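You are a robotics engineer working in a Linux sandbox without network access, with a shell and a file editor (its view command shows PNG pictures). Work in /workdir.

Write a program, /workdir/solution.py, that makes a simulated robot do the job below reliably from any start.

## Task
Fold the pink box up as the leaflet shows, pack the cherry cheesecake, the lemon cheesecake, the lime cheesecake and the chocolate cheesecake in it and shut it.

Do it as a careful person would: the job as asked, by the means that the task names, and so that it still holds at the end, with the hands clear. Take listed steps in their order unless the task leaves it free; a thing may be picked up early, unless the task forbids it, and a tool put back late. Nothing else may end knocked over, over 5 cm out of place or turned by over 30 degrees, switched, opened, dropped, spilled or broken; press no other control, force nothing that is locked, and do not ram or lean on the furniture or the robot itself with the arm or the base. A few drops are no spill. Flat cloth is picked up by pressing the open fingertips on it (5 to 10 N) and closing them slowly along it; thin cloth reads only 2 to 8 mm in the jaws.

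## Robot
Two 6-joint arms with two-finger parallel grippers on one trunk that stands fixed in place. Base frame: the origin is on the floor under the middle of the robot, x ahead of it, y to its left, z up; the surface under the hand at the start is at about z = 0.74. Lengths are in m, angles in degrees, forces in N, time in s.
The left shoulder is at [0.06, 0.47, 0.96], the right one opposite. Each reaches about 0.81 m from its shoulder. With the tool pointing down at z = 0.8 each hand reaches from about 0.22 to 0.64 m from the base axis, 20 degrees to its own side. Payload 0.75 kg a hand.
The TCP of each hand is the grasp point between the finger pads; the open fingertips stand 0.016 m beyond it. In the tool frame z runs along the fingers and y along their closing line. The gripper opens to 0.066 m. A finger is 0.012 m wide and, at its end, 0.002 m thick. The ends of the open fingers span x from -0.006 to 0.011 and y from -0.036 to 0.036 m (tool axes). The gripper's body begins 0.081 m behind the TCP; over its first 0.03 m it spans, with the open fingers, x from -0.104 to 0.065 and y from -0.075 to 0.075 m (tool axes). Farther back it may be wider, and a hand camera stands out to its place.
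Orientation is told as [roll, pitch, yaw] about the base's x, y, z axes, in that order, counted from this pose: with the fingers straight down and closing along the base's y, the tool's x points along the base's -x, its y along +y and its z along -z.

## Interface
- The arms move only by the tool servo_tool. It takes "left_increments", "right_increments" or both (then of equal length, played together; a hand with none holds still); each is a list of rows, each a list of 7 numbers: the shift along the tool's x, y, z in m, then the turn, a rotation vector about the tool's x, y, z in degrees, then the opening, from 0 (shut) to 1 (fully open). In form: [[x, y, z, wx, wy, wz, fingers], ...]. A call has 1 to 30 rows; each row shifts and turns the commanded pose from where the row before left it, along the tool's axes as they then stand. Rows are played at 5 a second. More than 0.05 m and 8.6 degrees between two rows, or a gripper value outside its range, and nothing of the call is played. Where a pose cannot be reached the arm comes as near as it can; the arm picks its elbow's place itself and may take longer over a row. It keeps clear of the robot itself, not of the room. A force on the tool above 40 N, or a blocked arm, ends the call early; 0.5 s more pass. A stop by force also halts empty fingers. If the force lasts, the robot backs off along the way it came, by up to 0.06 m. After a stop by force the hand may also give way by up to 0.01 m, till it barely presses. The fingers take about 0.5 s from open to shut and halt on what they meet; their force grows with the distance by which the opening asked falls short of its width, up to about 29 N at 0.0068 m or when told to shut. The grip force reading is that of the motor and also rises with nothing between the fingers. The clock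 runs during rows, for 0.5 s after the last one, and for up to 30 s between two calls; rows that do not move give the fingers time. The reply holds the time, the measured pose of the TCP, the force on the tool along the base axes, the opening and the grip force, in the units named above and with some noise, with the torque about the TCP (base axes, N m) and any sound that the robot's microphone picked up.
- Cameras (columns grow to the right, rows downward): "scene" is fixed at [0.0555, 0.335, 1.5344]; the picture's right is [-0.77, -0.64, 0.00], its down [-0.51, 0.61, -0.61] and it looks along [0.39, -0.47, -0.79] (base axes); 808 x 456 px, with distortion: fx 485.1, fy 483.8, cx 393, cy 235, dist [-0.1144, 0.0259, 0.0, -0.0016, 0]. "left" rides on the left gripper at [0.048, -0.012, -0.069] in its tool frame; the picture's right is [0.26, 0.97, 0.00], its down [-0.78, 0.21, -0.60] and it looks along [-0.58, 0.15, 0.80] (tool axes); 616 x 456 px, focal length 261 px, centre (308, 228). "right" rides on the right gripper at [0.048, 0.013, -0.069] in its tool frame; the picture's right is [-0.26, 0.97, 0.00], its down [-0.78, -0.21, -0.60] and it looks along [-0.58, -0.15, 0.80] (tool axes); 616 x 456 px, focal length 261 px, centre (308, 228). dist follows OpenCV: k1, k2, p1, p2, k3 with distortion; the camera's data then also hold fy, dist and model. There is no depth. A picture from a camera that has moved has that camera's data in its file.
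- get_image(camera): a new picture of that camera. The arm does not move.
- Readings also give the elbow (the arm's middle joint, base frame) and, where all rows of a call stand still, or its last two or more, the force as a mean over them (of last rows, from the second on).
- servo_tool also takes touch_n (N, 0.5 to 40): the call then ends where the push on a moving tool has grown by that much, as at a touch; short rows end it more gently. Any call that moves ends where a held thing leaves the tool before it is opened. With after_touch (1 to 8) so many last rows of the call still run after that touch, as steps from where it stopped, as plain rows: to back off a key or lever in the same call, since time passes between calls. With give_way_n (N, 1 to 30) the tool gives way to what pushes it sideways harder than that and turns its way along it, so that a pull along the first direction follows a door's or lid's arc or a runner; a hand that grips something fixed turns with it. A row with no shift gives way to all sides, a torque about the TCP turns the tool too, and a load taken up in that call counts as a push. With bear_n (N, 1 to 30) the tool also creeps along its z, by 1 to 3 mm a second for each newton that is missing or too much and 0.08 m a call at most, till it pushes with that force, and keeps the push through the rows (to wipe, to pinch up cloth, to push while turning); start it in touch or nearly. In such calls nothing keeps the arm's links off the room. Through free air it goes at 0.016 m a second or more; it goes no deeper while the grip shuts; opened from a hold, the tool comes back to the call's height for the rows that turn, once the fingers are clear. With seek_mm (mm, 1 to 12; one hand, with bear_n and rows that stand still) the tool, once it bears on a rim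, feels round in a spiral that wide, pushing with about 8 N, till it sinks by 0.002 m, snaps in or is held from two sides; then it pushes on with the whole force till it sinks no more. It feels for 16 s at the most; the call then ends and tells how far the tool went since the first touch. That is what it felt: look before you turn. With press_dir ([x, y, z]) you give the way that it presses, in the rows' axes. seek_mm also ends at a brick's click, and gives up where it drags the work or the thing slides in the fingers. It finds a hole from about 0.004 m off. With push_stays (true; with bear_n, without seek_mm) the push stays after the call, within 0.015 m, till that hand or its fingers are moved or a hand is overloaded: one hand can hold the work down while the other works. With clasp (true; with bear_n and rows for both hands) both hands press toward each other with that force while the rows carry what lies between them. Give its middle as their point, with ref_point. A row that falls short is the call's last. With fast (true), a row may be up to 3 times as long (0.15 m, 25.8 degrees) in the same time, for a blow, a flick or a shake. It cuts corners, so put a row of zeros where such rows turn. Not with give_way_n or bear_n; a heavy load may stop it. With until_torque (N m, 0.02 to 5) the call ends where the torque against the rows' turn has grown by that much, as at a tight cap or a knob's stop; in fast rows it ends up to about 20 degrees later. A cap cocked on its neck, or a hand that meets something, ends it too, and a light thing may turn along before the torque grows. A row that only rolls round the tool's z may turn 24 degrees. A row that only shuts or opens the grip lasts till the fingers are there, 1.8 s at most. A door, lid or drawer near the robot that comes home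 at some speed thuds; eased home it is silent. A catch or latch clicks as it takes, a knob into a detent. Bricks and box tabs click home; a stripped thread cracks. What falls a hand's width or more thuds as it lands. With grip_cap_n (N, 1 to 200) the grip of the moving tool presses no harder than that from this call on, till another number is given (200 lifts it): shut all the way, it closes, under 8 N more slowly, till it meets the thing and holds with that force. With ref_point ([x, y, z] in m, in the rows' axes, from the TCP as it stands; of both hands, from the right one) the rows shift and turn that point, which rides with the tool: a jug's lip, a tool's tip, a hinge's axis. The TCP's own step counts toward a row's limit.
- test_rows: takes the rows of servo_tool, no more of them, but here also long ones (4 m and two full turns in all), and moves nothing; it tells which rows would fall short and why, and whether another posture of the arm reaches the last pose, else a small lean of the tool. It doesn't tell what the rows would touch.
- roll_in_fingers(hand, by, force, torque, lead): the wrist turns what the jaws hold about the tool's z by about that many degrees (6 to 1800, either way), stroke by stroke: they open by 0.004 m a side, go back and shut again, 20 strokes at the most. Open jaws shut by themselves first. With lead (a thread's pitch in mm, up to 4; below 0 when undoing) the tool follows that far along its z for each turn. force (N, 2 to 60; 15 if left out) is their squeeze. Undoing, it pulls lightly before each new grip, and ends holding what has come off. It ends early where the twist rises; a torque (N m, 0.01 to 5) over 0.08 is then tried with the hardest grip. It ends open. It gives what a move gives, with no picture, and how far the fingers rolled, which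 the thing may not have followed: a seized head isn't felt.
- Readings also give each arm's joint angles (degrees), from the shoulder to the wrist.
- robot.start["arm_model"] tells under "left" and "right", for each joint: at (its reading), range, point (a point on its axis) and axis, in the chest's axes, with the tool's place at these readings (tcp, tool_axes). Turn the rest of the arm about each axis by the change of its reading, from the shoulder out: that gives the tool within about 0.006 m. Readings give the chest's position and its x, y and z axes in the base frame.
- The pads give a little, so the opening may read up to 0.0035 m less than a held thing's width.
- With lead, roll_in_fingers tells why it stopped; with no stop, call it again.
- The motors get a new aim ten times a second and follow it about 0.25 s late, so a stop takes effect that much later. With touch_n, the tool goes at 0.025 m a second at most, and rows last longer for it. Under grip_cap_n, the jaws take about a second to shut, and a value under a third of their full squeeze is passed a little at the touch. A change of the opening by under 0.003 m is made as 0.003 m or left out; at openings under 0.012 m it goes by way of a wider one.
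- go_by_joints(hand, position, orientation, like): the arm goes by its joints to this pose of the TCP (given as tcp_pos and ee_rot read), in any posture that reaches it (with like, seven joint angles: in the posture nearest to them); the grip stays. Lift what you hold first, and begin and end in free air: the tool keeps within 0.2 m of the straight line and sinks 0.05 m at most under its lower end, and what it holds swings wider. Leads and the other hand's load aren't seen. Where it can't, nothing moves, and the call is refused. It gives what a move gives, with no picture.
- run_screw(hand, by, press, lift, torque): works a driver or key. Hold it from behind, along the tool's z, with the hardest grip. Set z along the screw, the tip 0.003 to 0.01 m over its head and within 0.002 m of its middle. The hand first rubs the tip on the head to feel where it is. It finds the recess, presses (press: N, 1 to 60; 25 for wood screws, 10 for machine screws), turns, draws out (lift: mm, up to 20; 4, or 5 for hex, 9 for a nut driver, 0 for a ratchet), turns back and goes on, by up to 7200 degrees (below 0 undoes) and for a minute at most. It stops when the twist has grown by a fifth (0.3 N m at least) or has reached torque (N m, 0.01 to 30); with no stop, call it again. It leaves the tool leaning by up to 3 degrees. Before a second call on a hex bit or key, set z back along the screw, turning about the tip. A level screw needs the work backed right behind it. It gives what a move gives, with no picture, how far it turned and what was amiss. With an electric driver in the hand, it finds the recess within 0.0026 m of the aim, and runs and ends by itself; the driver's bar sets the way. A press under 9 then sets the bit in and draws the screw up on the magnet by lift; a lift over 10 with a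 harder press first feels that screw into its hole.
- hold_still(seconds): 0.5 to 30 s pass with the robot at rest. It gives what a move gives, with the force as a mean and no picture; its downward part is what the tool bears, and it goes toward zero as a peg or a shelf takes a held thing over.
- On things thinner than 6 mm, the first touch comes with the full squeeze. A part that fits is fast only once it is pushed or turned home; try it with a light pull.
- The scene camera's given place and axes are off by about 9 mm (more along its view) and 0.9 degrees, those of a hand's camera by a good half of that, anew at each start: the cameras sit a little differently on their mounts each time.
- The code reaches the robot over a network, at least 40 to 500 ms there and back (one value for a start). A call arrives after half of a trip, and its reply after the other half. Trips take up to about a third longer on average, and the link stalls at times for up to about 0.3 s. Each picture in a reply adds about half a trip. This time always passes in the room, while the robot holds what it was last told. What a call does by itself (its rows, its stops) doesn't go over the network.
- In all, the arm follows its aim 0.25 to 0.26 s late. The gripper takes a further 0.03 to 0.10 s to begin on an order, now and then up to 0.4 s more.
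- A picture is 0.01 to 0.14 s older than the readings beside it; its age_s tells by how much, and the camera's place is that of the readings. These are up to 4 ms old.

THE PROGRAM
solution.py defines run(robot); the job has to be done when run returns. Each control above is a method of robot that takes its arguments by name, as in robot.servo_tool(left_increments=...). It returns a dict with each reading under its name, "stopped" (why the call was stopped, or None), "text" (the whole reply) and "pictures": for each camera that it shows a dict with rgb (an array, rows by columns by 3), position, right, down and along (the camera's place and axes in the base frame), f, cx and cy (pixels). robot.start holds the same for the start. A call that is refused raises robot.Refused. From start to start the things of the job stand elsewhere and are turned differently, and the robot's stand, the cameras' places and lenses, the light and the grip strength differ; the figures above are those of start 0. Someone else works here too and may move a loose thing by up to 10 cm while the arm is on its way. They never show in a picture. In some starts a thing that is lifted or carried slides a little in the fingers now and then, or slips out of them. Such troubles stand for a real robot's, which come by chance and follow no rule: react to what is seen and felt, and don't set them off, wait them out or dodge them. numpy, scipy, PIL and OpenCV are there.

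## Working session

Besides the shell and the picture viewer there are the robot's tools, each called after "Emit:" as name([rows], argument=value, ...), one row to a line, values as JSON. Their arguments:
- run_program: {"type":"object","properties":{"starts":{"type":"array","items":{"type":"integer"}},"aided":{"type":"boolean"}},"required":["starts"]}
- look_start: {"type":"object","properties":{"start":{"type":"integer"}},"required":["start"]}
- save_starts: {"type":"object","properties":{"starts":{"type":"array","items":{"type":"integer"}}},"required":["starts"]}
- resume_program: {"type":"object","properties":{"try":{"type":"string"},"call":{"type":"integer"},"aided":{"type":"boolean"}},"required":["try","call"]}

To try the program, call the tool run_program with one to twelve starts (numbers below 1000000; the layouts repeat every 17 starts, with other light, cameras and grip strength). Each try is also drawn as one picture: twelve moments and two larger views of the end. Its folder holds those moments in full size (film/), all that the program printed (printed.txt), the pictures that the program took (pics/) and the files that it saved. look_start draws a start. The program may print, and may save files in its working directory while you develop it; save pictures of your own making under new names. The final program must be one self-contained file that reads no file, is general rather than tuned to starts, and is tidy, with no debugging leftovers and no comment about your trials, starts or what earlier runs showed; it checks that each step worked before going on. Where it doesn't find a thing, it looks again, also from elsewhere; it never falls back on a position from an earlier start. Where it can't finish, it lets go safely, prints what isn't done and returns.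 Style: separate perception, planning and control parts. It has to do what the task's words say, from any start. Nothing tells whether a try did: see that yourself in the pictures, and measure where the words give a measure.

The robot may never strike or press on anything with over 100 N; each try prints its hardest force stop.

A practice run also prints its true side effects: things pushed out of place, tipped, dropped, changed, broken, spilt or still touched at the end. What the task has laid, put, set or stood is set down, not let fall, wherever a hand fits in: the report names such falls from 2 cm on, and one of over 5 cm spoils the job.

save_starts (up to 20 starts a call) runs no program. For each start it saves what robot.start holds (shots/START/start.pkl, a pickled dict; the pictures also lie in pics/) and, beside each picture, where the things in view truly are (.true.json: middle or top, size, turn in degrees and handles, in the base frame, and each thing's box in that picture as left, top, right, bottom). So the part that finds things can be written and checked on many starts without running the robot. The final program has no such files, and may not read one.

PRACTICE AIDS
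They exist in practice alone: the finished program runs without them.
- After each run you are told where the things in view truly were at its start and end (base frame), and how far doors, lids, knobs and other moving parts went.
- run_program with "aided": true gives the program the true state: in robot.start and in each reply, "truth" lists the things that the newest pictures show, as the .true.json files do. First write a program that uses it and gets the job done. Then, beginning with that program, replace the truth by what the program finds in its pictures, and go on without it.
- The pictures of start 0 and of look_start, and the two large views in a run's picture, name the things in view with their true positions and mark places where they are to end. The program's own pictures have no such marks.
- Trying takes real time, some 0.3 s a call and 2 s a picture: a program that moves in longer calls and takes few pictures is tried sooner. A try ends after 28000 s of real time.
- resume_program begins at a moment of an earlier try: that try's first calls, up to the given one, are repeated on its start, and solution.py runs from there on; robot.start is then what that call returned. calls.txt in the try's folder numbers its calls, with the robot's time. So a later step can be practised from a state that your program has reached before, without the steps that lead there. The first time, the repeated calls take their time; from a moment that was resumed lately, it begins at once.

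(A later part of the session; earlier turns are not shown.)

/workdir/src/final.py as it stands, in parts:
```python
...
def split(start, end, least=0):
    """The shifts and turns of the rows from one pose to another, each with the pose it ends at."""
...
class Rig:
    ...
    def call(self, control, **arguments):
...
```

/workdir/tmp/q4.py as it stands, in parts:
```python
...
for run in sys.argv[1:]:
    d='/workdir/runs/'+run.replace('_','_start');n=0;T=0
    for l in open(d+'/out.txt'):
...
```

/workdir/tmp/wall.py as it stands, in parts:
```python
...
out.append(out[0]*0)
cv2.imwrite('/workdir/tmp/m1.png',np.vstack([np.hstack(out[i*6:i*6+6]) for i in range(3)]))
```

Emit:
run_program(starts=[101,103,106,109,110,111,113,114,115,116])

```text
start 101: the program ran to its end; ended at 1097 s after 416 calls; force stops 0; side effects: none; picture: runs/063_start101/film.png
truly, at the start (base frame, m): pink box middle [0.397, -0.145, 0.741], turned -174.0 degrees; cherry cheesecake middle [0.29, 0.126, 0.762], turned -87.0 degrees; pink box inside top [0.397, -0.146, 0.743], turned -174.0 degrees; lemon cheesecake middle [0.37, 0.13, 0.762], turned -37.0 degrees; lime cheesecake middle [0.45, 0.133, 0.762], turned 13.0 degrees; chocolate cheesecake middle [0.529, 0.137, 0.762], turned 63.0 degrees; pink box right side middle [0.292, -0.156, 0.741], turned to -0.0 degrees (shut 90.0, open 0.0); pink box right front ear middle [0.281, -0.051, 0.741], turned to -0.0 degrees (shut 90.0, open 0.0); pink box front wall middle [0.386, -0.041, 0.741], turned to -0.0 degrees (shut 90.0, open 0.0); pink box wall top middle [0.383, -0.014, 0.741], turned to -0.0 degrees (shut 90.0, open 0.0); cake board middle [0.41, 0.132, 0.745], turned -87.0 degrees; pink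 box right back ear middle [0.303, -0.258, 0.741], turned to 0.0 degrees (shut 90.0, open 0.0); pink box back wall middle [0.408, -0.248, 0.741], turned to -0.0 degrees (shut 90.0, open 0.0); pink box inner wall middle [0.38, 0.014, 0.741], turned to 0.0 degrees (shut 90.0, open 0.0); pink box left side middle [0.503, -0.133, 0.741], turned to -0.0 degrees (shut 90.0, open 0.0); pink box left front ear middle [0.491, -0.029, 0.741], turned to -0.0 degrees (shut 90.0, open 0.0)
truly, at the end (base frame, m): cake board middle [0.41, 0.132, 0.745], turned -87.0 degrees; pink box wall top middle [0.313, -0.013, 0.791], turned to 85.8 degrees (shut 90.0, open 0.0); pink box front wall middle [0.313, -0.01, 0.766], turned to 89.5 degrees (shut 90.0, open 0.0); pink box lid flap middle [0.314, -0.021, 0.773], turned to 86.4 degrees (shut 90.0, open 0.0); pink box inner wall middle [0.313, -0.017, 0.767], turned to 94.7 degrees (shut 90.0, open 0.0); pink box back wall middle [0.324, -0.169, 0.766], turned to 87.4 degrees (shut 90.0, open 0.0); pink box lid middle [0.319, -0.096, 0.791], turned to 91.8 degrees (shut 90.0, open 0.0); pink box left side middle [0.4, -0.083, 0.766], turned to 89.2 degrees (shut 90.0, open 0.0); pink box right side middle [0.237, -0.095, 0.766], turned to 89.2 degrees (shut 90.0, open 0.0); box leaflet middle [0.694, -0.194, 0.873], turned -105.0 degrees; cheesecloth middle [0.697, 0.195, 0.761], its own corners [[0.671, 0.182, 0.742], [0.653, 0.29, 0.765], [0.717, 0.218, 0.806], [0.768, 0.074, 0.741]], 23% lying open
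truly, parts that move: pink box right side turns from 90 (shut) to 0 (open) degrees: -0 at the start, -0 to 136.7 on the way, 89.2 at the end; pink box right front ear turns from 90 (shut) to 0 (open) degrees: -0 at the start, -4.5 to 151 on the way, 89.6 at the end; pink box front wall turns from 90 (shut) to 0 (open) degrees: -0 at the start, -0.4 to 90.9 on the way, 89.5 at the end; pink box wall top turns from 90 (shut) to 0 (open) degrees: -0 at the start, -0.4 to 85.8 on the way, 85.8 at the end; pink box right back ear turns from 90 (shut) to 0 (open) degrees: 0 at the start, -4.5 to 155 on the way, 89.4 at the end; pink box back wall turns from 90 (shut) to 0 (open) degrees: -0 at the start, -2.5 to 90.5 on the way, 87.4 at the end; pink box inner wall turns from 90 (shut) to 0 (open) degrees: 0 at the start, 0 to 123.9 on the way, 94.7 at the end; pink box left side turns from 90 (shut) to 0 (open) degrees: -0 at the start, -0 to 135 on the way, 89.2 at the end
The box is folded, packed and shut.

start 103: the program ran to its end; ended at 1039 s after 429 calls; force stops 0; side effects: none; picture: runs/063_start103/film.png
truly, at the start (base frame, m): pink box middle [0.435, -0.234, 0.741], turned 168.0 degrees; cherry cheesecake middle [0.36, 0.087, 0.762], turned -92.0 degrees; pink box inside top [0.435, -0.236, 0.743], turned 168.0 degrees; lemon cheesecake middle [0.44, 0.085, 0.762], turned -42.0 degrees; lime cheesecake middle [0.52, 0.082, 0.762], turned 8.0 degrees; chocolate cheesecake middle [0.6, 0.079, 0.762], turned 58.0 degrees; cake board middle [0.48, 0.083, 0.745], turned -92.0 degrees; pink box right front ear middle [0.353, -0.11, 0.741], turned to -0.0 degrees (shut 90.0, open 0.0); pink box right side middle [0.331,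 -0.212, 0.741], turned to -0.0 degrees (shut 90.0, open 0.0); pink box front wall middle [0.456, -0.132, 0.741], turned to -0.0 degrees (shut 90.0, open 0.0); pink box wall top middle [0.462, -0.105, 0.741], turned to -0.0 degrees (shut 90.0, open 0.0); pink box right back ear middle [0.31, -0.313, 0.741], turned to 0.0 degrees (shut 90.0, open 0.0); pink box inner wall middle [0.467, -0.078, 0.741], turned to 0.0 degrees (shut 90.0, open 0.0); pink box back wall middle [0.414, -0.336, 0.741], turned to -0.0 degrees (shut 90.0, open 0.0); pink box left front ear middle [0.56, -0.153, 0.741], turned to -0.0 degrees (shut 90.0, open 0.0); pink box left side middle [0.539, -0.256, 0.741], turned to -0.0 degrees (shut 90.0, open 0.0)
truly, at the end (base frame, m): pink box middle [0.329, -0.08, 0.741], turned -177.0 degrees; pink box wall top middle [0.325, -0.004, 0.791], turned to 87.1 degrees (shut 90.0, open 0.0); cake board middle [0.482, 0.084, 0.745], turned -92.0 degrees; pink box front wall middle [0.325, -0.001, 0.766], turned to 89.5 degrees (shut 90.0, open 0.0); pink box inner wall middle [0.325, -0.007, 0.767], turned to 93.3 degrees (shut 90.0, open 0.0); pink box lid flap middle [0.325, -0.012, 0.771], turned to 86.0 degrees (shut 90.0, open 0.0); pink box back wall middle [0.334, -0.16, 0.766], turned to 87.4 degrees (shut 90.0, open 0.0); pink box lid middle [0.33, -0.087, 0.791], turned to 92.3 degrees (shut 90.0, open 0.0); pink box left side middle [0.411, -0.075, 0.766], turned to 89.2 degrees (shut 90.0, open 0.0); pink box right lid wing middle [0.253, -0.088, 0.772], turned to 92.1 degrees (shut 90.0, open 0.0); pink box right side middle [0.247, -0.085, 0.766], turned to 89.2 degrees (shut 90.0, open 0.0); box leaflet middle [0.757, -0.297, 0.873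], turned -96.0 degrees; cheesecloth middle [0.747, 0.145, 0.761], its own corners [[0.721, 0.132, 0.742], [0.703, 0.24, 0.765], [0.767, 0.168, 0.806], [0.818, 0.024, 0.741]], 23% lying open
truly, parts that move: pink box right front ear turns from 90 (shut) to 0 (open) degrees: -0 at the start, -1.8 to 150.8 on the way, 89.6 at the end; pink box right side turns from 90 (shut) to 0 (open) degrees: -0 at the start, -0 to 135 on the way, 89.2 at the end; pink box front wall turns from 90 (shut) to 0 (open) degrees: -0 at the start, -0.5 to 90.6 on the way, 89.5 at the end; pink box wall top turns from 90 (shut) to 0 (open) degrees: -0 at the start, -0.4 to 87.2 on the way, 87.1 at the end; pink box right back ear turns from 90 (shut) to 0 (open) degrees: 0 at the start, -1.4 to 155.3 on the way, 89.6 at the end; pink box inner wall turns from 90 (shut) to 0 (open) degrees: 0 at the start, 0 to 126.4 on the way, 93.3 at the end; pink box back wall turns from 90 (shut) to 0 (open) degrees: -0 at the start, -2 to 90.5 on the way, 87.4 at the end; pink box left front ear turns from 90 (shut) to 0 (open) degrees: -0 at the start, -4 to 144.9 on the way, 89.6 at the end
The box is folded, packed and shut.

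start 106: the program ran to its end; ended at 1122 s after 408 calls; force stops 0; side effects: none; picture: runs/063_start106/film.png
truly, at the start (base frame, m): pink box middle [0.416, -0.178, 0.741], turned -168.0 degrees; cherry cheesecake middle [0.618, 0.057, 0.762], turned 82.0 degrees; pink box inside top [0.417, -0.18, 0.743], turned -168.0 degrees; lemon cheesecake middle [0.539, 0.068, 0.762], turned 132.0 degrees; lime cheesecake middle [0.459, 0.08, 0.762], turned -178.0 degrees; chocolate cheesecake middle [0.38, 0.091, 0.762], turned -128.0 degrees; pink box right side middle [0.312, -0.2, 0.741], turned to -0.0 degrees (shut 90.0, open 0.0); pink box inner wall middle [0.383, -0.022, 0.741], turned to 0.0 degrees (shut 90.0, open 0.0); pink box right back ear middle [0.334, -0.301, 0.741], turned to 0.0 degrees (shut 90.0, open 0.0); pink box back wall middle [0.438, -0.28, 0.741], turned to -0.0 degrees (shut 90.0, open 0.0); cake board middle [0.499, 0.074, 0.745], turned 82.0 degrees; pink box wall top middle [0.389, -0.049, 0.741], turned to -0.0 degrees (shut 90.0, open 0.0); pink box right front ear middle [0.291, -0.097, 0.741], turned to -0.0 degrees (shut 90.0, open 0.0); pink box front wall middle [0.395, -0.077, 0.741], turned to -0.0 degrees (shut 90.0, open 0.0); pink box left side middle [0.52, -0.156, 0.741], turned to -0.0 degrees (shut 90.0, open 0.0); pink box left back ear middle [0.541, -0.257, 0.741], turned to 0.0 degrees (shut 90.0, open 0.0)
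truly, at the end (base frame, m): pink box wall top middle [0.324, -0.002, 0.791], turned to 86.7 degrees (shut 90.0, open 0.0); pink box front wall middle [0.324, 0.001, 0.766], turned to 89.5 degrees (shut 90.0, open 0.0); pink box inner wall middle [0.325, -0.006, 0.767], turned to 93.8 degrees (shut 90.0, open 0.0); cake board middle [0.499, 0.074, 0.745], turned 82.0 degrees; pink box lid flap middle [0.325, -0.01, 0.771], turned to 86.0 degrees (shut 90.0, open 0.0); pink box back wall middle [0.336, -0.158, 0.766], turned to 87.5 degrees (shut 90.0, open 0.0); pink box lid middle [0.331, -0.085, 0.791], turned to 92.2 degrees (shut 90.0, open 0.0); pink box left side middle [0.412, -0.072, 0.766], turned to 89.2 degrees (shut 90.0, open 0.0); pink box right side middle [0.248, -0.084, 0.766], turned to 89.2 degrees (shut 90.0, open 0.0); box leaflet middle [0.72, -0.347, 0.873], turned -103.0 degrees; cheesecloth middle [0.747, 0.145, 0.761], its own corners [[0.721, 0.132, 0.742], [0.703, 0.24, 0.765], [0.767, 0.168, 0.806], [0.818, 0.024, 0.741]], 23% lying open
truly, parts that move: pink box right side turns from 90 (shut) to 0 (open) degrees: -0 at the start, -0 to 135.3 on the way, 89.2 at the end; pink box inner wall turns from 90 (shut) to 0 (open) degrees: 0 at the start, 0 to 125.5 on the way, 93.8 at the end; pink box right back ear turns from 90 (shut) to 0 (open) degrees: 0 at the start, -1.8 to 156.6 on the way, 90.4 at the end; pink box back wall turns from 90 (shut) to 0 (open) degrees: -0 at the start, -1.5 to 90.5 on the way, 87.5 at the end; pink box wall top turns from 90 (shut) to 0 (open) degrees: -0 at the start, -0.4 to 86.8 on the way, 86.7 at the end; pink box right front ear turns from 90 (shut) to 0 (open) degrees: -0 at the start, -2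 to 151.3 on the way, 89.6 at the end; pink box front wall turns from 90 (shut) to 0 (open) degrees: -0 at the start, -0.7 to 90.6 on the way, 89.5 at the end; pink box left side turns from 90 (shut) to 0 (open) degrees: -0 at the start, -0 to 136.6 on the way, 89.2 at the end
pack the chocolate cheesecake: the cake is not where it was seen
The box is folded, packed and shut.

start 109: the program ran to its end; ended at 1040 s after 413 calls; force stops 0; side effects: none; picture: runs/063_start109/film.png
truly, at the start (base frame, m): pink box middle [0.418, -0.184, 0.741], turned 168.0 degrees; cherry cheesecake middle [0.28, 0.096, 0.762], turned -80.0 degrees; pink box inside top [0.418, -0.186, 0.743], turned 168.0 degrees; lemon cheesecake middle [0.359, 0.109, 0.762], turned -30.0 degrees; lime cheesecake middle [0.438, 0.123, 0.762], turned 20.0 degrees; chocolate cheesecake middle [0.517, 0.136, 0.762], turned 70.0 degrees; pink box right side middle [0.315, -0.162, 0.741], turned to -0.0 degrees (shut 90.0, open 0.0); pink box right front ear middle [0.337, -0.059, 0.741], turned to -0.0 degrees (shut 90.0, open 0.0); pink box front wall middle [0.44, -0.083, 0.741], turned to -0.0 degrees (shut 90.0, open 0.0); pink box right back ear middle [0.293, -0.263, 0.741], turned to 0.0 degrees (shut 90.0, open 0.0); pink box wall top middle [0.446, -0.056, 0.741], turned to -0.0 degrees (shut 90.0, open 0.0); pink box back wall middle [0.396, -0.286, 0.741], turned to -0.0 degrees (shut 90.0, open 0.0); pink box inner wall middle [0.452, -0.029, 0.741], turned to 0.0 degrees (shut 90.0, open 0.0); cake board middle [0.398, 0.116, 0.745], turned -80.0 degrees; pink box left side middle [0.522, -0.207, 0.741], turned to -0.0 degrees (shut 90.0, open 0.0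); pink box left front ear middle [0.544, -0.104, 0.741], turned to -0.0 degrees (shut 90.0, open 0.0)
truly, at the end (base frame, m): cake board middle [0.398, 0.116, 0.745], turned -80.0 degrees; pink box wall top middle [0.325, -0.005, 0.791], turned to 87.1 degrees (shut 90.0, open 0.0); pink box front wall middle [0.325, -0.001, 0.766], turned to 89.5 degrees (shut 90.0, open 0.0); pink box inner wall middle [0.325, -0.008, 0.767], turned to 93.4 degrees (shut 90.0, open 0.0); pink box lid flap middle [0.325, -0.013, 0.771], turned to 85.9 degrees (shut 90.0, open 0.0); pink box back wall middle [0.331, -0.161, 0.766], turned to 87.4 degrees (shut 90.0, open 0.0); pink box lid middle [0.328, -0.088, 0.791], turned to 92.3 degrees (shut 90.0, open 0.0); pink box left side middle [0.41, -0.077, 0.766], turned to 89.2 degrees (shut 90.0, open 0.0); pink box right side middle [0.246, -0.084, 0.766], turned to 89.2 degrees (shut 90.0, open 0.0); box leaflet middle [0.702, -0.244, 0.873], turned -111.0 degrees; cheesecloth middle [0.697, 0.195, 0.761], its own corners [[0.671, 0.182, 0.742], [0.653, 0.29, 0.765], [0.717, 0.218, 0.806], [0.768, 0.074, 0.741]], 23% lying open
truly, parts that move: pink box right side turns from 90 (shut) to 0 (open) degrees: -0 at the start, -0 to 135.2 on the way, 89.2 at the end; pink box right front ear turns from 90 (shut) to 0 (open) degrees: -0 at the start, -1.8 to 150.4 on the way, 89.6 at the end; pink box front wall turns from 90 (shut) to 0 (open) degrees: -0 at the start, -1.8 to 90.6 on the way, 89.5 at the end; pink box right back ear turns from 90 (shut) to 0 (open) degrees: 0 at the start, -1.8 to 153.6 on the way, 89.6 at the end; pink box wall top turns from 90 (shut) to 0 (open) degrees: -0 at the start, -0.3 to 87.2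 on the way, 87.1 at the end; pink box back wall turns from 90 (shut) to 0 (open) degrees: -0 at the start, -1.7 to 90.5 on the way, 87.4 at the end; pink box inner wall turns from 90 (shut) to 0 (open) degrees: 0 at the start, 0 to 130.2 on the way, 93.4 at the end; pink box left side turns from 90 (shut) to 0 (open) degrees: -0 at the start, -0 to 138.4 on the way, 89.2 at the end
The box is folded, packed and shut.

start 110: the program ran to its end; ended at 1115 s after 444 calls; force stops 0; side effects: none; picture: runs/063_start110/film.png
truly, at the start (base frame, m): pink box middle [0.498, -0.206, 0.741], turned -166.0 degrees; cherry cheesecake middle [0.324, 0.104, 0.762], turned -92.0 degrees; pink box inside top [0.498, -0.207, 0.743], turned -166.0 degrees; lemon cheesecake middle [0.404, 0.1, 0.762], turned -42.0 degrees; lime cheesecake middle [0.484, 0.097, 0.762], turned 8.0 degrees; chocolate cheesecake middle [0.564, 0.093, 0.762], turned 58.0 degrees; cake board middle [0.444, 0.098, 0.745], turned -92.0 degrees; pink box right front ear middle [0.37, -0.129, 0.741], turned to -0.0 degrees (shut 90.0, open 0.0); pink box right side middle [0.395, -0.231, 0.741], turned to -0.0 degrees (shut 90.0, open 0.0); pink box inner wall middle [0.46, -0.051, 0.741], turned to 0.0 degrees (shut 90.0, open 0.0); pink box front wall middle [0.473, -0.105, 0.741], turned to -0.0 degrees (shut 90.0, open 0.0); pink box wall top middle [0.466, -0.078, 0.741], turned to -0.0 degrees (shut 90.0, open 0.0); pink box right back ear middle [0.419, -0.331, 0.741], turned to 0.0 degrees (shut 90.0, open 0.0); pink box back wall middle [0.522, -0.306, 0.741], turned to -0.0 degrees (shut 90.0, open 0.0); pink box left front ear middle [0.576, -0.078, 0.741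], turned to -0.0 degrees (shut 90.0, open 0.0); pink box left side middle [0.601, -0.18, 0.741], turned to -0.0 degrees (shut 90.0, open 0.0)
truly, at the end (base frame, m): pink box middle [0.322, -0.08, 0.741], turned -177.0 degrees; pink box inside top [0.322, -0.081, 0.743], turned -177.0 degrees; cake board middle [0.444, 0.099, 0.745], turned -92.0 degrees; pink box wall top middle [0.317, -0.004, 0.791], turned to 86.2 degrees (shut 90.0, open 0.0); pink box front wall middle [0.317, 0.0, 0.766], turned to 89.5 degrees (shut 90.0, open 0.0); pink box inner wall middle [0.318, -0.007, 0.767], turned to 94.3 degrees (shut 90.0, open 0.0); pink box lid flap middle [0.318, -0.011, 0.771], turned to 86.0 degrees (shut 90.0, open 0.0); pink box back wall middle [0.326, -0.16, 0.766], turned to 87.4 degrees (shut 90.0, open 0.0); pink box lid middle [0.322, -0.087, 0.791], turned to 92.2 degrees (shut 90.0, open 0.0); pink box left side middle [0.403, -0.075, 0.766], turned to 89.2 degrees (shut 90.0, open 0.0); pink box right lid wing middle [0.246, -0.088, 0.772], turned to 92.0 degrees (shut 90.0, open 0.0); pink box right side middle [0.24, -0.084, 0.766], turned to 89.4 degrees (shut 90.0, open 0.0); cheesecloth middle [0.747, 0.145, 0.761], its own corners [[0.721, 0.132, 0.742], [0.703, 0.24, 0.765], [0.767, 0.168, 0.806], [0.818, 0.024, 0.741]], 23% lying open; box leaflet middle [0.785, -0.21, 0.873], turned -83.0 degrees
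truly, parts that move: pink box right front ear turns from 90 (shut) to 0 (open) degrees: -0 at the start, -9.7 to 151 on the way, 89.6 at the end; pink box right side turns from 90 (shut) to 0 (open) degrees: -0 at the start, -0 to 139.2 on the way, 89.4 at the end; pink box inner wall turns from 90 (shut) to 0 (open) degrees: 0 at the start, 0 to 136.5 on the way, 94.3 at the end; pink box front wall turns from 90 (shut) to 0 (open) degrees: -0 at the start, -1 to 90.6 on the way, 89.5 at the end; pink box wall top turns from 90 (shut) to 0 (open) degrees: -0 at the start, -0.3 to 86.2 on the way, 86.2 at the end; pink box right back ear turns from 90 (shut) to 0 (open) degrees: 0 at the start, -9.7 to 153.7 on the way, 89.4 at the end; pink box back wall turns from 90 (shut) to 0 (open) degrees: -0 at the start, -2.2 to 90.5 on the way, 87.4 at the end; pink box left front ear turns from 90 (shut) to 0 (open) degrees: -0 at the start, -3.8 to 147.2 on the way, 89.6 at the end
The box is folded, packed and shut.

start 111: the program ran to its end; ended at 1318 s after 530 calls; force stops 3, the hardest at 49 N; side effects: cake board was pushed out of place; picture: runs/063_start111/film.png
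truly, at the start (base frame, m): pink box middle [0.382, -0.115, 0.741], turned 165.0 degrees; cherry cheesecake middle [0.353, 0.173, 0.762], turned -108.0 degrees; pink box inside top [0.381, -0.117, 0.743], turned 165.0 degrees; lemon cheesecake middle [0.429, 0.148, 0.762], turned -58.0 degrees; lime cheesecake middle [0.505, 0.123, 0.762], turned -8.0 degrees; chocolate cheesecake middle [0.581, 0.098, 0.762], turned 42.0 degrees; pink box right side middle [0.279, -0.088, 0.741], turned to -0.0 degrees (shut 90.0, open 0.0); pink box right front ear middle [0.306, 0.013, 0.741], turned to -0.0 degrees (shut 90.0, open 0.0); cake board middle [0.467, 0.136, 0.745], turned -108.0 degrees; pink box inner wall middle [0.422, 0.039, 0.741], turned to 0.0 degrees (shut 90.0, open 0.0); pink box wall top middle [0.415, 0.012, 0.741], turned to -0.0 degrees (shut 90.0, open 0.0); pink box right back ear middle [0.253, -0.188, 0.741], turned to 0.0 degrees (shut 90.0, open 0.0); pink box front wall middle [0.408, -0.015, 0.741], turned to -0.0 degrees (shut 90.0, open 0.0); pink box back wall middle [0.356, -0.216, 0.741], turned to -0.0 degrees (shut 90.0, open 0.0); pink box left side middle [0.485, -0.142, 0.741], turned to -0.0 degrees (shut 90.0, open 0.0); pink box right lid wing middle [0.237, -0.29, 0.741], turned to 0.0 degrees (shut 90.0, open 0.0)
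truly, at the end (base frame, m): pink box middle [0.349, 0.09, 0.741], turned -172.0 degrees; cherry cheesecake middle [0.315, 0.113, 0.755], turned -146.0 degrees; pink box inside top [0.35, 0.088, 0.743], turned -172.0 degrees; lemon cheesecake middle [0.377, 0.122, 0.755], turned -90.0 degrees; lime cheesecake middle [0.317, 0.065, 0.755], turned -55.0 degrees; chocolate cheesecake middle [0.385, 0.075, 0.755], turned 0.0 degrees; pink box inner wall middle [0.336, 0.178, 0.793], turned to 71.6 degrees (shut 90.0, open 0.0); pink box lid flap middle [0.358, 0.033, 0.941], turned to -1.1 degrees (shut 90.0, open 0.0); pink box wall top middle [0.333, 0.2, 0.782], turned to 40.3 degrees (shut 90.0, open 0.0); pink box left front ear middle [0.394, 0.175, 0.77], turned to 85.9 degrees (shut 90.0, open 0.0); pink box front wall middle [0.335, 0.184, 0.76], turned to 48.5 degrees (shut 90.0, open 0.0); pink box right front ear middle [0.281, 0.157, 0.771], turned to 89.0 degrees (shut 90.0, open 0.0); pink box left lid wing middle [0.436, 0.035, 0.849], turned to 86.6 degrees (shut 90.0, open 0.0); pink box lid middle [0.362, 0.005, 0.851], turned to 54.7 degrees (shut 90.0, open 0.0); pink box left side middle [0.434, 0.102, 0.766], turned to 80.7 degrees (shut 90.0, open 0.0); pink box right lid wing middle [0.278, 0.011, 0.849], turned to 74.9 degrees (shut 90.0, open 0.0)
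truly, parts that move: pink box right side turns from 90 (shut) to 0 (open) degrees: -0 at the start, -0 to 137.3 on the way, 78.6 at the end; pink box right front ear turns from 90 (shut) to 0 (open) degrees: -0 at the start, -5.7 to 150.8 on the way, 89 at the end; pink box inner wall turns from 90 (shut) to 0 (open) degrees: 0 at the start, 0 to 135.2 on the way, 71.6 at the end; pink box wall top turns from 90 (shut) to 0 (open) degrees: -0 at the start, -0.3 to 80.6 on the way, 40.3 at the end; pink box right back ear turns from 90 (shut) to 0 (open) degrees: 0 at the start, -5.6 to 153.4 on the way, 89.8 at the end; pink box front wall turns from 90 (shut) to 0 (open) degrees: -0 at the start, -1.6 to 90.6 on the way, 48.5 at the end; pink box back wall turns from 90 (shut) to 0 (open) degrees: -0 at the start, -2.3 to 92.1 on the way, 53.1 at the end; pink box left side turns from 90 (shut) to 0 (open) degrees: -0 at the start, -0 to 134.9 on the way, 80.7 at the end
shut the box: the lid is not down
shut the box: stopped in row 2 (right hand): the force on the tool passed its limit at 40 N (the readings are from after the stop); the commanded pose is now the measured one
shut the box: stopped in row 5 (right hand): the force on the tool passed its limit at 49 N (the readings are from after the stop); the commanded pose is now the measured one
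shut the box: the box is not to be seen
shut the box: stopped in row 5 (right hand): the force on the tool passed its limit at 44 N (the readings are from after the stop); the commanded pose is now the measured one
shut the box: the box is not to be seen
shut the box: the box is not to be seen
shut the box: the box is not to be seen
Not done: shut the box

start 113: the program ran to its end; ended at 1098 s after 436 calls; force stops 0; side effects: none; picture: runs/063_start113/film.png
truly, at the start (base frame, m): pink box middle [0.373, -0.142, 0.741], turned -179.0 degrees; cherry cheesecake middle [0.301, 0.18, 0.762], turned -97.0 degrees; pink box inside top [0.373, -0.144, 0.743], turned -179.0 degrees; lemon cheesecake middle [0.381, 0.171, 0.762], turned -47.0 degrees; lime cheesecake middle [0.46, 0.161, 0.762], turned 3.0 degrees; chocolate cheesecake middle [0.539, 0.152, 0.762], turned 53.0 degrees; pink box right side middle [0.267, -0.145, 0.741], turned to -0.0 degrees (shut 90.0, open 0.0); pink box front wall middle [0.37, -0.039, 0.741], turned to -0.0 degrees (shut 90.0, open 0.0); pink box back wall middle [0.376, -0.246, 0.741], turned to -0.0 degrees (shut 90.0, open 0.0); pink box right front ear middle [0.264, -0.04, 0.741], turned to -0.0 degrees (shut 90.0, open 0.0); pink box right back ear middle [0.27, -0.248, 0.741], turned to 0.0 degrees (shut 90.0, open 0.0); pink box wall top middle [0.37, -0.011, 0.741], turned to -0.0 degrees (shut 90.0, open 0.0); cake board middle [0.42, 0.166, 0.745], turned -97.0 degrees; pink box left side middle [0.479, -0.14, 0.741], turned to -0.0 degrees (shut 90.0, open 0.0); pink box inner wall middle [0.369, 0.017, 0.741], turned to 0.0 degrees (shut 90.0, open 0.0); pink box left front ear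 middle [0.476, -0.035, 0.741], turned to -0.0 degrees (shut 90.0, open 0.0)
truly, at the end (base frame, m): pink box middle [0.33, -0.079, 0.741], turned -177.0 degrees; cake board middle [0.42, 0.166, 0.745], turned -97.0 degrees; pink box wall top middle [0.326, -0.003, 0.791], turned to 86.6 degrees (shut 90.0, open 0.0); pink box front wall middle [0.326, 0.0, 0.766], turned to 89.5 degrees (shut 90.0, open 0.0); pink box lid flap middle [0.327, -0.011, 0.772], turned to 86.3 degrees (shut 90.0, open 0.0); pink box inner wall middle [0.326, -0.006, 0.767], turned to 93.9 degrees (shut 90.0, open 0.0); pink box back wall middle [0.334, -0.159, 0.766], turned to 87.4 degrees (shut 90.0, open 0.0); pink box lid middle [0.33, -0.086, 0.791], turned to 92.0 degrees (shut 90.0, open 0.0); pink box left side middle [0.412, -0.075, 0.766], turned to 89.1 degrees (shut 90.0, open 0.0); pink box right lid wing middle [0.254, -0.087, 0.773], turned to 92.2 degrees (shut 90.0, open 0.0); pink box right side middle [0.248, -0.083, 0.766], turned to 89.1 degrees (shut 90.0, open 0.0); cheesecloth middle [0.697, 0.195, 0.761], its own corners [[0.671, 0.182, 0.742], [0.653, 0.29, 0.765], [0.717, 0.218, 0.806], [0.768, 0.074, 0.741]], 23% lying open; box leaflet middle [0.712, -0.181, 0.873], turned -82.0 degrees
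truly, parts that move: pink box right side turns from 90 (shut) to 0 (open) degrees: -0 at the start, -0 to 135.5 on the way, 89.1 at the end; pink box front wall turns from 90 (shut) to 0 (open) degrees: -0 at the start, -1.4 to 90.6 on the way, 89.5 at the end; pink box back wall turns from 90 (shut) to 0 (open) degrees: -0 at the start, -2.2 to 90.5 on the way, 87.4 at the end; pink box right front ear turns from 90 (shut) to 0 (open) degrees: -0 at the start, -2.3 to 152.1 on the way, 89.6 at the end; pink box right back ear turns from 90 (shut) to 0 (open) degrees: 0 at the start, -2.3 to 153.9 on the way, 89.4 at the end; pink box wall top turns from 90 (shut) to 0 (open) degrees: -0 at the start, -0.3 to 86.6 on the way, 86.6 at the end; pink box left side turns from 90 (shut) to 0 (open) degrees: -0 at the start, -0 to 129.3 on the way, 89.1 at the end; pink box inner wall turns from 90 (shut) to 0 (open) degrees: 0 at the start, 0 to 124.2 on the way, 93.9 at the end
fold the wings and the flap: the box is not as it was last seen
The box is folded, packed and shut.

start 114: the program ran to its end; ended at 1522 s after 621 calls; force stops 1, the hardest at 41 N; side effects: none; picture: runs/063_start114/film.png
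truly, at the start (base frame, m): pink box middle [0.522, -0.201, 0.741], turned 168.0 degrees; cherry cheesecake middle [0.381, 0.143, 0.762], turned -97.0 degrees; pink box inside top [0.521, -0.203, 0.743], turned 168.0 degrees; lemon cheesecake middle [0.46, 0.134, 0.762], turned -47.0 degrees; lime cheesecake middle [0.54, 0.125, 0.762], turned 3.0 degrees; chocolate cheesecake middle [0.619, 0.116, 0.762], turned 53.0 degrees; pink box right side middle [0.418, -0.18, 0.741], turned to -0.0 degrees (shut 90.0, open 0.0); cake board middle [0.5, 0.13, 0.745], turned -97.0 degrees; pink box right back ear middle [0.397, -0.281, 0.741], turned to 0.0 degrees (shut 90.0, open 0.0); pink box right front ear middle [0.439, -0.077, 0.741], turned to -0.0 degrees (shut 90.0, open 0.0); pink box back wall middle [0.501, -0.303, 0.741], turned to -0.0 degrees (shut 90.0, open 0.0); pink box front wall middle [0.543, -0.1, 0.741], turned to -0.0 degrees (shut 90.0, open 0.0); pink box wall top middle [0.548, -0.072, 0.741], turned to -0.0 degrees (shut 90.0, open 0.0); pink box right lid wing middle [0.387, -0.383, 0.741], turned to 0.0 degrees (shut 90.0, open 0.0); pink box inner wall middle [0.554, -0.045, 0.741], turned to 0.0 degrees (shut 90.0, open 0.0); pink box lid middle [0.481, -0.399, 0.741], turned to 0.0 degrees (shut 90.0, open 0.0)
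truly, at the end (base frame, m): pink box middle [0.335, 0.014, 0.741], turned 179.0 degrees; cherry cheesecake middle [0.307, 0.051, 0.755], turned -144.0 degrees; pink box inside top [0.335, 0.012, 0.743], turned 179.0 degrees; lemon cheesecake middle [0.365, 0.049, 0.755], turned -102.0 degrees; lime cheesecake middle [0.296, 0.005, 0.755], turned -77.0 degrees; chocolate cheesecake middle [0.37, 0.002, 0.755], turned 15.0 degrees; pink box inner wall middle [0.336, 0.113, 0.788], turned to 76.3 degrees (shut 90.0, open 0.0); pink box wall top middle [0.337, 0.134, 0.773], turned to 40.7 degrees (shut 90.0, open 0.0); pink box left front ear middle [0.401, 0.087, 0.776], turned to 91.6 degrees (shut 90.0, open 0.0); pink box front wall middle [0.336, 0.113, 0.756], turned to 35.1 degrees (shut 90.0, open 0.0); pink box right front ear middle [0.272, 0.09, 0.776], turned to 91.7 degrees (shut 90.0, open 0.0); pink box lid flap middle [0.334, -0.02, 0.932], turned to 33.0 degrees (shut 90.0, open 0.0); cake board middle [0.504, 0.142, 0.745], turned -101.0 degrees; pink box left side middle [0.426, 0.012, 0.764], turned to 65.1 degrees (shut 90.0, open 0.0); pink box left lid wing middle [0.426, -0.055, 0.851], turned to 32.2 degrees (shut 90.0, open 0.0); pink box lid middle [0.333, -0.064, 0.852], turned to 53.7 degrees (shut 90.0, open 0.0)
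truly, parts that move: pink box right side turns from 90 (shut) to 0 (open) degrees: -0 at the start, -0 to 137.9 on the way, 66.9 at the end; pink box right back ear turns from 90 (shut) to 0 (open) degrees: 0 at the start, -6.9 to 165.5 on the way, 95.4 at the end; pink box right front ear turns from 90 (shut) to 0 (open) degrees: -0 at the start, -6.9 to 151.4 on the way, 91.7 at the end; pink box back wall turns from 90 (shut) to 0 (open) degrees: -0 at the start, -2.9 to 103.9 on the way, 58.2 at the end; pink box front wall turns from 90 (shut) to 0 (open) degrees: -0 at the start, -1.4 to 93.1 on the way, 35.1 at the end; pink box wall top turns from 90 (shut) to 0 (open) degrees: -0 at the start, -1.4 to 80.2 on the way, 40.7 at the end; pink box right lid wing turns from 90 (shut) to 0 (open) degrees: 0 at the start, 0 to 155.2 on the way, 30.8 at the end; pink box inner wall turns from 90 (shut) to 0 (open) degrees: 0 at the start, 0 to 135.6 on the way, 76.3 at the end
raise the front wall: the box is not as it was last seen
roll the inner wall over the ears: the tabs did not click
shut the box: the lid is not down
shut the box: stopped in row 4 (right hand): the force on the tool passed its limit at 41 N (the readings are from after the stop); the commanded pose is now the measured one
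shut the box: the box is not to be seen
shut the box: the box is not to be seen
shut the box: the box is not to be seen
shut the box: the box is not to be seen
shut the box: the box is not to be seen
shut the box: the box is not to be seen
Not done: shut the box

start 115: the program ran to its end; ended at 1210 s after 509 calls; force stops 0; side effects: none; picture: runs/063_start115/film.png
truly, at the start (base frame, m): pink box middle [0.401, -0.135, 0.741], turned 169.0 degrees; cherry cheesecake middle [0.565, 0.162, 0.762], turned 85.0 degrees; pink box inside top [0.401, -0.137, 0.743], turned 169.0 degrees; lemon cheesecake middle [0.485, 0.169, 0.762], turned 135.0 degrees; lime cheesecake middle [0.406, 0.177, 0.762], turned -175.0 degrees; chocolate cheesecake middle [0.326, 0.184, 0.762], turned -125.0 degrees; pink box right side middle [0.297, -0.114, 0.741], turned to -0.0 degrees (shut 90.0, open 0.0); cake board middle [0.445, 0.173, 0.745], turned 85.0 degrees; pink box right front ear middle [0.317, -0.011, 0.741], turned to -0.0 degrees (shut 90.0, open 0.0); pink box inner wall middle [0.432, 0.021, 0.741], turned to 0.0 degrees (shut 90.0, open 0.0); pink box right back ear middle [0.277, -0.216, 0.741], turned to 0.0 degrees (shut 90.0, open 0.0); pink box front wall middle [0.421, -0.033, 0.741], turned to -0.0 degrees (shut 90.0, open 0.0); pink box wall top middle [0.427, -0.006, 0.741], turned to -0.0 degrees (shut 90.0, open 0.0); pink box back wall middle [0.381, -0.237, 0.741], turned to -0.0 degrees (shut 90.0, open 0.0); pink box left side middle [0.505, -0.155, 0.741], turned to -0.0 degrees (shut 90.0, open 0.0); pink box right lid wing middle [0.267, -0.318, 0.741], turned to 0.0 degrees (shut 90.0, open 0.0)
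truly, at the end (base frame, m): pink box inside top [0.329, -0.088, 0.743], turned -178.0 degrees; cake board middle [0.446, 0.173, 0.745], turned 85.0 degrees; pink box wall top middle [0.326, -0.011, 0.791], turned to 88.1 degrees (shut 90.0, open 0.0); pink box front wall middle [0.326, -0.007, 0.766], turned to 89.5 degrees (shut 90.0, open 0.0); pink box inner wall middle [0.326, -0.014, 0.767], turned to 92.5 degrees (shut 90.0, open 0.0); pink box lid flap middle [0.326, -0.018, 0.77], turned to 85.6 degrees (shut 90.0, open 0.0); pink box back wall middle [0.332, -0.167, 0.766], turned to 87.4 degrees (shut 90.0, open 0.0); pink box lid middle [0.329, -0.094, 0.79], turned to 92.6 degrees (shut 90.0, open 0.0); pink box left side middle [0.41, -0.083, 0.766], turned to 89.2 degrees (shut 90.0, open 0.0); box leaflet middle [0.677, -0.237, 0.873], turned -96.0 degrees; pink box right lid wing middle [0.253, -0.094, 0.772], turned to 92.3 degrees (shut 90.0, open 0.0); pink box right side middle [0.247, -0.09, 0.766], turned to 89.2 degrees (shut 90.0, open 0.0); cheesecloth middle [0.697, 0.195, 0.761], its own corners [[0.671, 0.182, 0.742], [0.653, 0.29, 0.765], [0.717, 0.218, 0.806], [0.768, 0.074, 0.741]], 23% lying open
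truly, parts that move: pink box right side turns from 90 (shut) to 0 (open) degrees: -0 at the start, -0 to 136.8 on the way, 89.2 at the end; pink box right front ear turns from 90 (shut) to 0 (open) degrees: -0 at the start, -4.7 to 150.4 on the way, 89.6 at the end; pink box inner wall turns from 90 (shut) to 0 (open) degrees: 0 at the start, -0.1 to 125.1 on the way, 92.5 at the end; pink box right back ear turns from 90 (shut) to 0 (open) degrees: 0 at the start, -4.7 to 153.6 on the way, 89.6 at the end; pink box front wall turns from 90 (shut) to 0 (open) degrees: -0 at the start, -2.1 to 91.1 on the way, 89.5 at the end; pink box wall top turns from 90 (shut) to 0 (open) degrees: -0 at the start, -0.7 to 88.1 on the way, 88.1 at the end; pink box back wall turns from 90 (shut) to 0 (open) degrees: -0 at the start, -2.4 to 90.5 on the way, 87.4 at the end; pink box left side turns from 90 (shut) to 0 (open) degrees: -0 at the start, -0 to 137.2 on the way, 89.2 at the end
raise the front wall: the finger missed the card's edge
The box is folded, packed and shut.

start 116: the program ran to its end; ended at 1168 s after 474 calls; force stops 0; side effects: none; picture: runs/063_start116/film.png
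truly, at the start (base frame, m): pink box middle [0.36, -0.215, 0.741], turned 167.0 degrees; cherry cheesecake middle [0.533, -0.002, 0.762], turned 63.0 degrees; pink box inside top [0.359, -0.216, 0.743], turned 167.0 degrees; lemon cheesecake middle [0.461, 0.034, 0.762], turned 113.0 degrees; lime cheesecake middle [0.39, 0.07, 0.762], turned 163.0 degrees; chocolate cheesecake middle [0.318, 0.105, 0.762], turned -147.0 degrees; cake board middle [0.425, 0.052, 0.745], turned 63.0 degrees; pink box inner wall middle [0.397, -0.06, 0.741], turned to 0.0 degrees (shut 90.0, open 0.0); pink box back wall middle [0.336, -0.316, 0.741], turned to -0.0 degrees (shut 90.0, open 0.0); pink box right side middle [0.257, -0.19, 0.741], turned to -0.0 degrees (shut 90.0, open 0.0); pink box wall top middle [0.39, -0.087, 0.741], turned to -0.0 degrees (shut 90.0, open 0.0); pink box left side middle [0.463, -0.239, 0.741], turned to -0.0 degrees (shut 90.0, open 0.0); pink box front wall middle [0.384, -0.114, 0.741], turned to -0.0 degrees (shut 90.0, open 0.0); pink box right front ear middle [0.281, -0.088, 0.741], turned to -0.0 degrees (shut 90.0, open 0.0); pink box right back ear middle [0.233, -0.29, 0.741], turned to 0.0 degrees (shut 90.0, open 0.0); pink box left back ear middle [0.439, -0.34, 0.741], turned to 0.0 degrees (shut 90.0, open 0.0)
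truly, at the end (base frame, m): cake board middle [0.425, 0.052, 0.745], turned 63.0 degrees; pink box wall top middle [0.3, -0.015, 0.791], turned to 85.9 degrees (shut 90.0, open 0.0); pink box front wall middle [0.299, -0.012, 0.766], turned to 89.5 degrees (shut 90.0, open 0.0); pink box lid flap middle [0.3, -0.023, 0.772], turned to 86.4 degrees (shut 90.0, open 0.0); pink box inner wall middle [0.3, -0.018, 0.767], turned to 94.6 degrees (shut 90.0, open 0.0); pink box back wall middle [0.308, -0.171, 0.766], turned to 87.4 degrees (shut 90.0, open 0.0); pink box lid middle [0.304, -0.098, 0.791], turned to 91.9 degrees (shut 90.0, open 0.0); pink box left side middle [0.386, -0.086, 0.766], turned to 89.4 degrees (shut 90.0, open 0.0); box leaflet middle [0.686, -0.302, 0.873], turned -98.0 degrees; pink box right lid wing middle [0.228, -0.099, 0.773], turned to 92.4 degrees (shut 90.0, open 0.0); pink box right side middle [0.222, -0.095, 0.766], turned to 89.1 degrees (shut 90.0, open 0.0); cheesecloth middle [0.697, 0.095, 0.761], its own corners [[0.671, 0.082, 0.742], [0.653, 0.19, 0.765], [0.716, 0.119, 0.806], [0.768, -0.026, 0.741]], 23% lying open
truly, parts that move: pink box inner wall turns from 90 (shut) to 0 (open) degrees: 0 at the start, 0 to 134.9 on the way, 94.6 at the end; pink box back wall turns from 90 (shut) to 0 (open) degrees: -0 at the start, -2.4 to 90.5 on the way, 87.4 at the end; pink box right side turns from 90 (shut) to 0 (open) degrees: -0 at the start, -0 to 137.5 on the way, 89.1 at the end; pink box wall top turns from 90 (shut) to 0 (open) degrees: -0 at the start, -0.3 to 86 on the way, 85.9 at the end; pink box left side turns from 90 (shut) to 0 (open) degrees: -0 at the start, -0 to 139.7 on the way, 89.4 at the end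; pink box front wall turns from 90 (shut) to 0 (open) degrees: -0 at the start, -1.6 to 90.6 on the way, 89.5 at the end; pink box right front ear turns from 90 (shut) to 0 (open) degrees: -0 at the start, -6.1 to 151.8 on the way, 89.6 at the end; pink box right back ear turns from 90 (shut) to 0 (open) degrees: 0 at the start, -6.1 to 154.1 on the way, 89.4 at the end
The box is folded, packed and shut.
```

```bash
cd /workdir/runs; ls 063_start111 063_start111/pics | head -30; ls 063_start111/pics/*.png | wc -l; grep -n "" 063_start111/calls.txt | sed -n '385,470p' | cut -c1-70 | awk '{printf "%s | ",$0} END{print ""}' | cut -c1-4000
```

```text
063_start111:
calls.txt
film
film.png
pics
printed.txt
solution.py

063_start111/pics:
000_left.json
000_left.png
000_right.json
000_right.png
000_scene.json
000_scene.png
003_scene.json
003_scene.png
004_right.json
004_right.png
007_right.json
007_right.png
008_left.json
008_left.png
010_left.json
010_left.png
014_right.json
014_right.png
030_right.json
030_right.png
032_right.json
133
385:385 930.4 s servo_tool | 386:386 931.6 s servo_tool | 387:387 934.0 s servo_tool | 388:388 936.1 s servo_tool | 389:389 939.8 s servo_tool | 390:390 944.6 s servo_tool | 391:391 947.5 s servo_tool | 392:392 951.4 s servo_tool | 393:393 951.5 s get_image | 394:394 957.4 s servo_tool | 395:395 959.0 s servo_tool | 396:396 962.0 s servo_tool | 397:397 962.1 s get_image | 398:398 967.0 s servo_tool | 399:399 967.9 s go_by_joints | 400:400 970.2 s servo_tool | 401:401 974.3 s servo_tool | 402:402 978.4 s servo_tool | 403:403 979.9 s servo_tool | 404:404 980.1 s get_image | 405:405 990.5 s servo_tool | 406:406 990.7 s get_image | 407:407 992.3 s servo_tool | 408:408 993.5 s servo_tool | 409:409 996.6 s servo_tool | 410:410 997.7 s servo_tool |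 411:411 998.8 s servo_tool | 412:412 999.7 s servo_tool | 413:413 1000.6 s go_by_joints | 414:414 1001.5 s go_by_joints | 415:415 1004.2 s servo_tool | 416:416 1006.9 s servo_tool | 417:417 1010.7 s servo_tool | 418:418 1013.6 s servo_tool | 419:419 1013.8 s get_image | 420:420 1018.7 s servo_tool | 421:421 1019.7 s go_by_joints | 422:422 1021.2 s servo_tool | 423:423 1022.0 s go_by_joints | 424:424 1023.0 s go_by_joints | 425:425 1025.6 s servo_tool | 426:426 1027.2 s servo_tool | 427:427 1030.6 s servo_tool | 428:428 1030.7 s get_image | 429:429 1039.8 s servo_tool | 430:430 1040.7 s servo_tool | 431:431 1044.4 s servo_tool | 432:432 1044.6 s get_image | 433:433 1044.8 s get_image | 434:434 1045.0 s get_image | 435:435 1055.8 s servo_tool | 436:436 1056.8 s go_by_joints | 437:437 1060.6 s servo_tool | 438:438 1060.8 s get_image | 439:439 1061.0 s get_image | 440:440 1061.3 s get_image | 441:441 1072.8 s servo_tool | 442:442 1073.7 s go_by_joints | 443:443 1076.2 s servo_tool | 444:444 1076.4 s get_image | 445:445 1076.6 s get_image | 446:446 1076.9 s get_image | 447:447 1085.5 s servo_tool | 448:448 1091.8 s servo_tool | 449:449 1091.9 s get_image | 450:450 1102.0 s servo_tool | 451:451 1102.8 s servo_tool | 452:452 1106.6 s servo_tool | 453:453 1106.8 s get_image | 454:454 1107.0 s get_image | 455:455 1107.3 s get_image | 456:456 1118.3 s servo_tool | 457:457 1119.2 s go_by_joints | 458:458 1123.1 s servo_tool | 459:459 1123.2 s get_image | 460:460 1123.5 s get_image | 461:461 1123.7 s get_image | 462:462 1134.8 s servo_tool | 463:463 1139.4 s servo_tool | 464:464 1140.3 s go_by_joints | 465:465 1141.9 s servo_tool | 466:466 1142.8 s go_by_joints | 467:467 1143.7 s go_by_joints | 468:468 1146.3 s servo_tool | 469:469 1148.6 s servo_tool | 470:470 1151.9 s servo_tool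 | 
```

```bash
cd /workdir/runs; cat > ../tmp/pv.py <<'E'
"""pv.py scale cols run_start:call,call... -> m1.png of the program's own pictures"""
import sys,glob,cv2,numpy as np
z=float(sys.argv[1]);n=int(sys.argv[2]);ims=[]
for spec in sys.argv[3:]:
    run,cs=spec.split(':');d='/workdir/runs/'+run.replace('_','_start')
    fs=sorted(glob.glob(d+'/pics/*.png'));num=lambda f:int(f.split('/')[-1].split('_')[0])
    for c in cs.split(','):
        a,b=(map(int,c.split('-')) if '-' in c else (int(c),)*2)
        for f in fs:
            if a<=num(f)<=b:
                o=cv2.resize(cv2.imread(f),(int(616*z),int(456*z)));cv2.putText(o,run+' '+f.split('/')[-1][:-4],(5,18),0,.55,(255,255,255),2);ims.append(o)
while len(ims)%n:ims.append(ims[0]*0)
cv2.imwrite('/workdir/tmp/m1.png',np.vstack([np.hstack(ims[i:i+n]) for i in range(0,len(ims),n)]))
E
ls 063_start111/pics/*.png | tail -75 | xargs -n1 basename | tr '\n' ' ' | cut -c1-600; python3 ../tmp/pv.py 0.75 4 063_111:365-420
```

```text
339_left.png 341_left.png 348_left.png 350_left.png 352_left.png 354_left.png 359_left.png 364_left.png 367_left.png 372_left.png 377_left.png 382_left.png 384_left.png 386_left.png 391_left.png 397_left.png 399_left.png 403_left.png 408_left.png 415_left.png 418_right.png 425_left.png 427_left.png 441_left.png 446_right.png 453_left.png 455_left.png 469_right.png 478_right.png 482_right.png 483_left.png 484_scene.png 488_right.png 489_left.png 490_scene.png 494_right.png 495_left.png 496_scene.png 499_right.png 503_right.png 504_left.png 505_scene.png 509_right.png 510_left.png 511_scene.png 
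```

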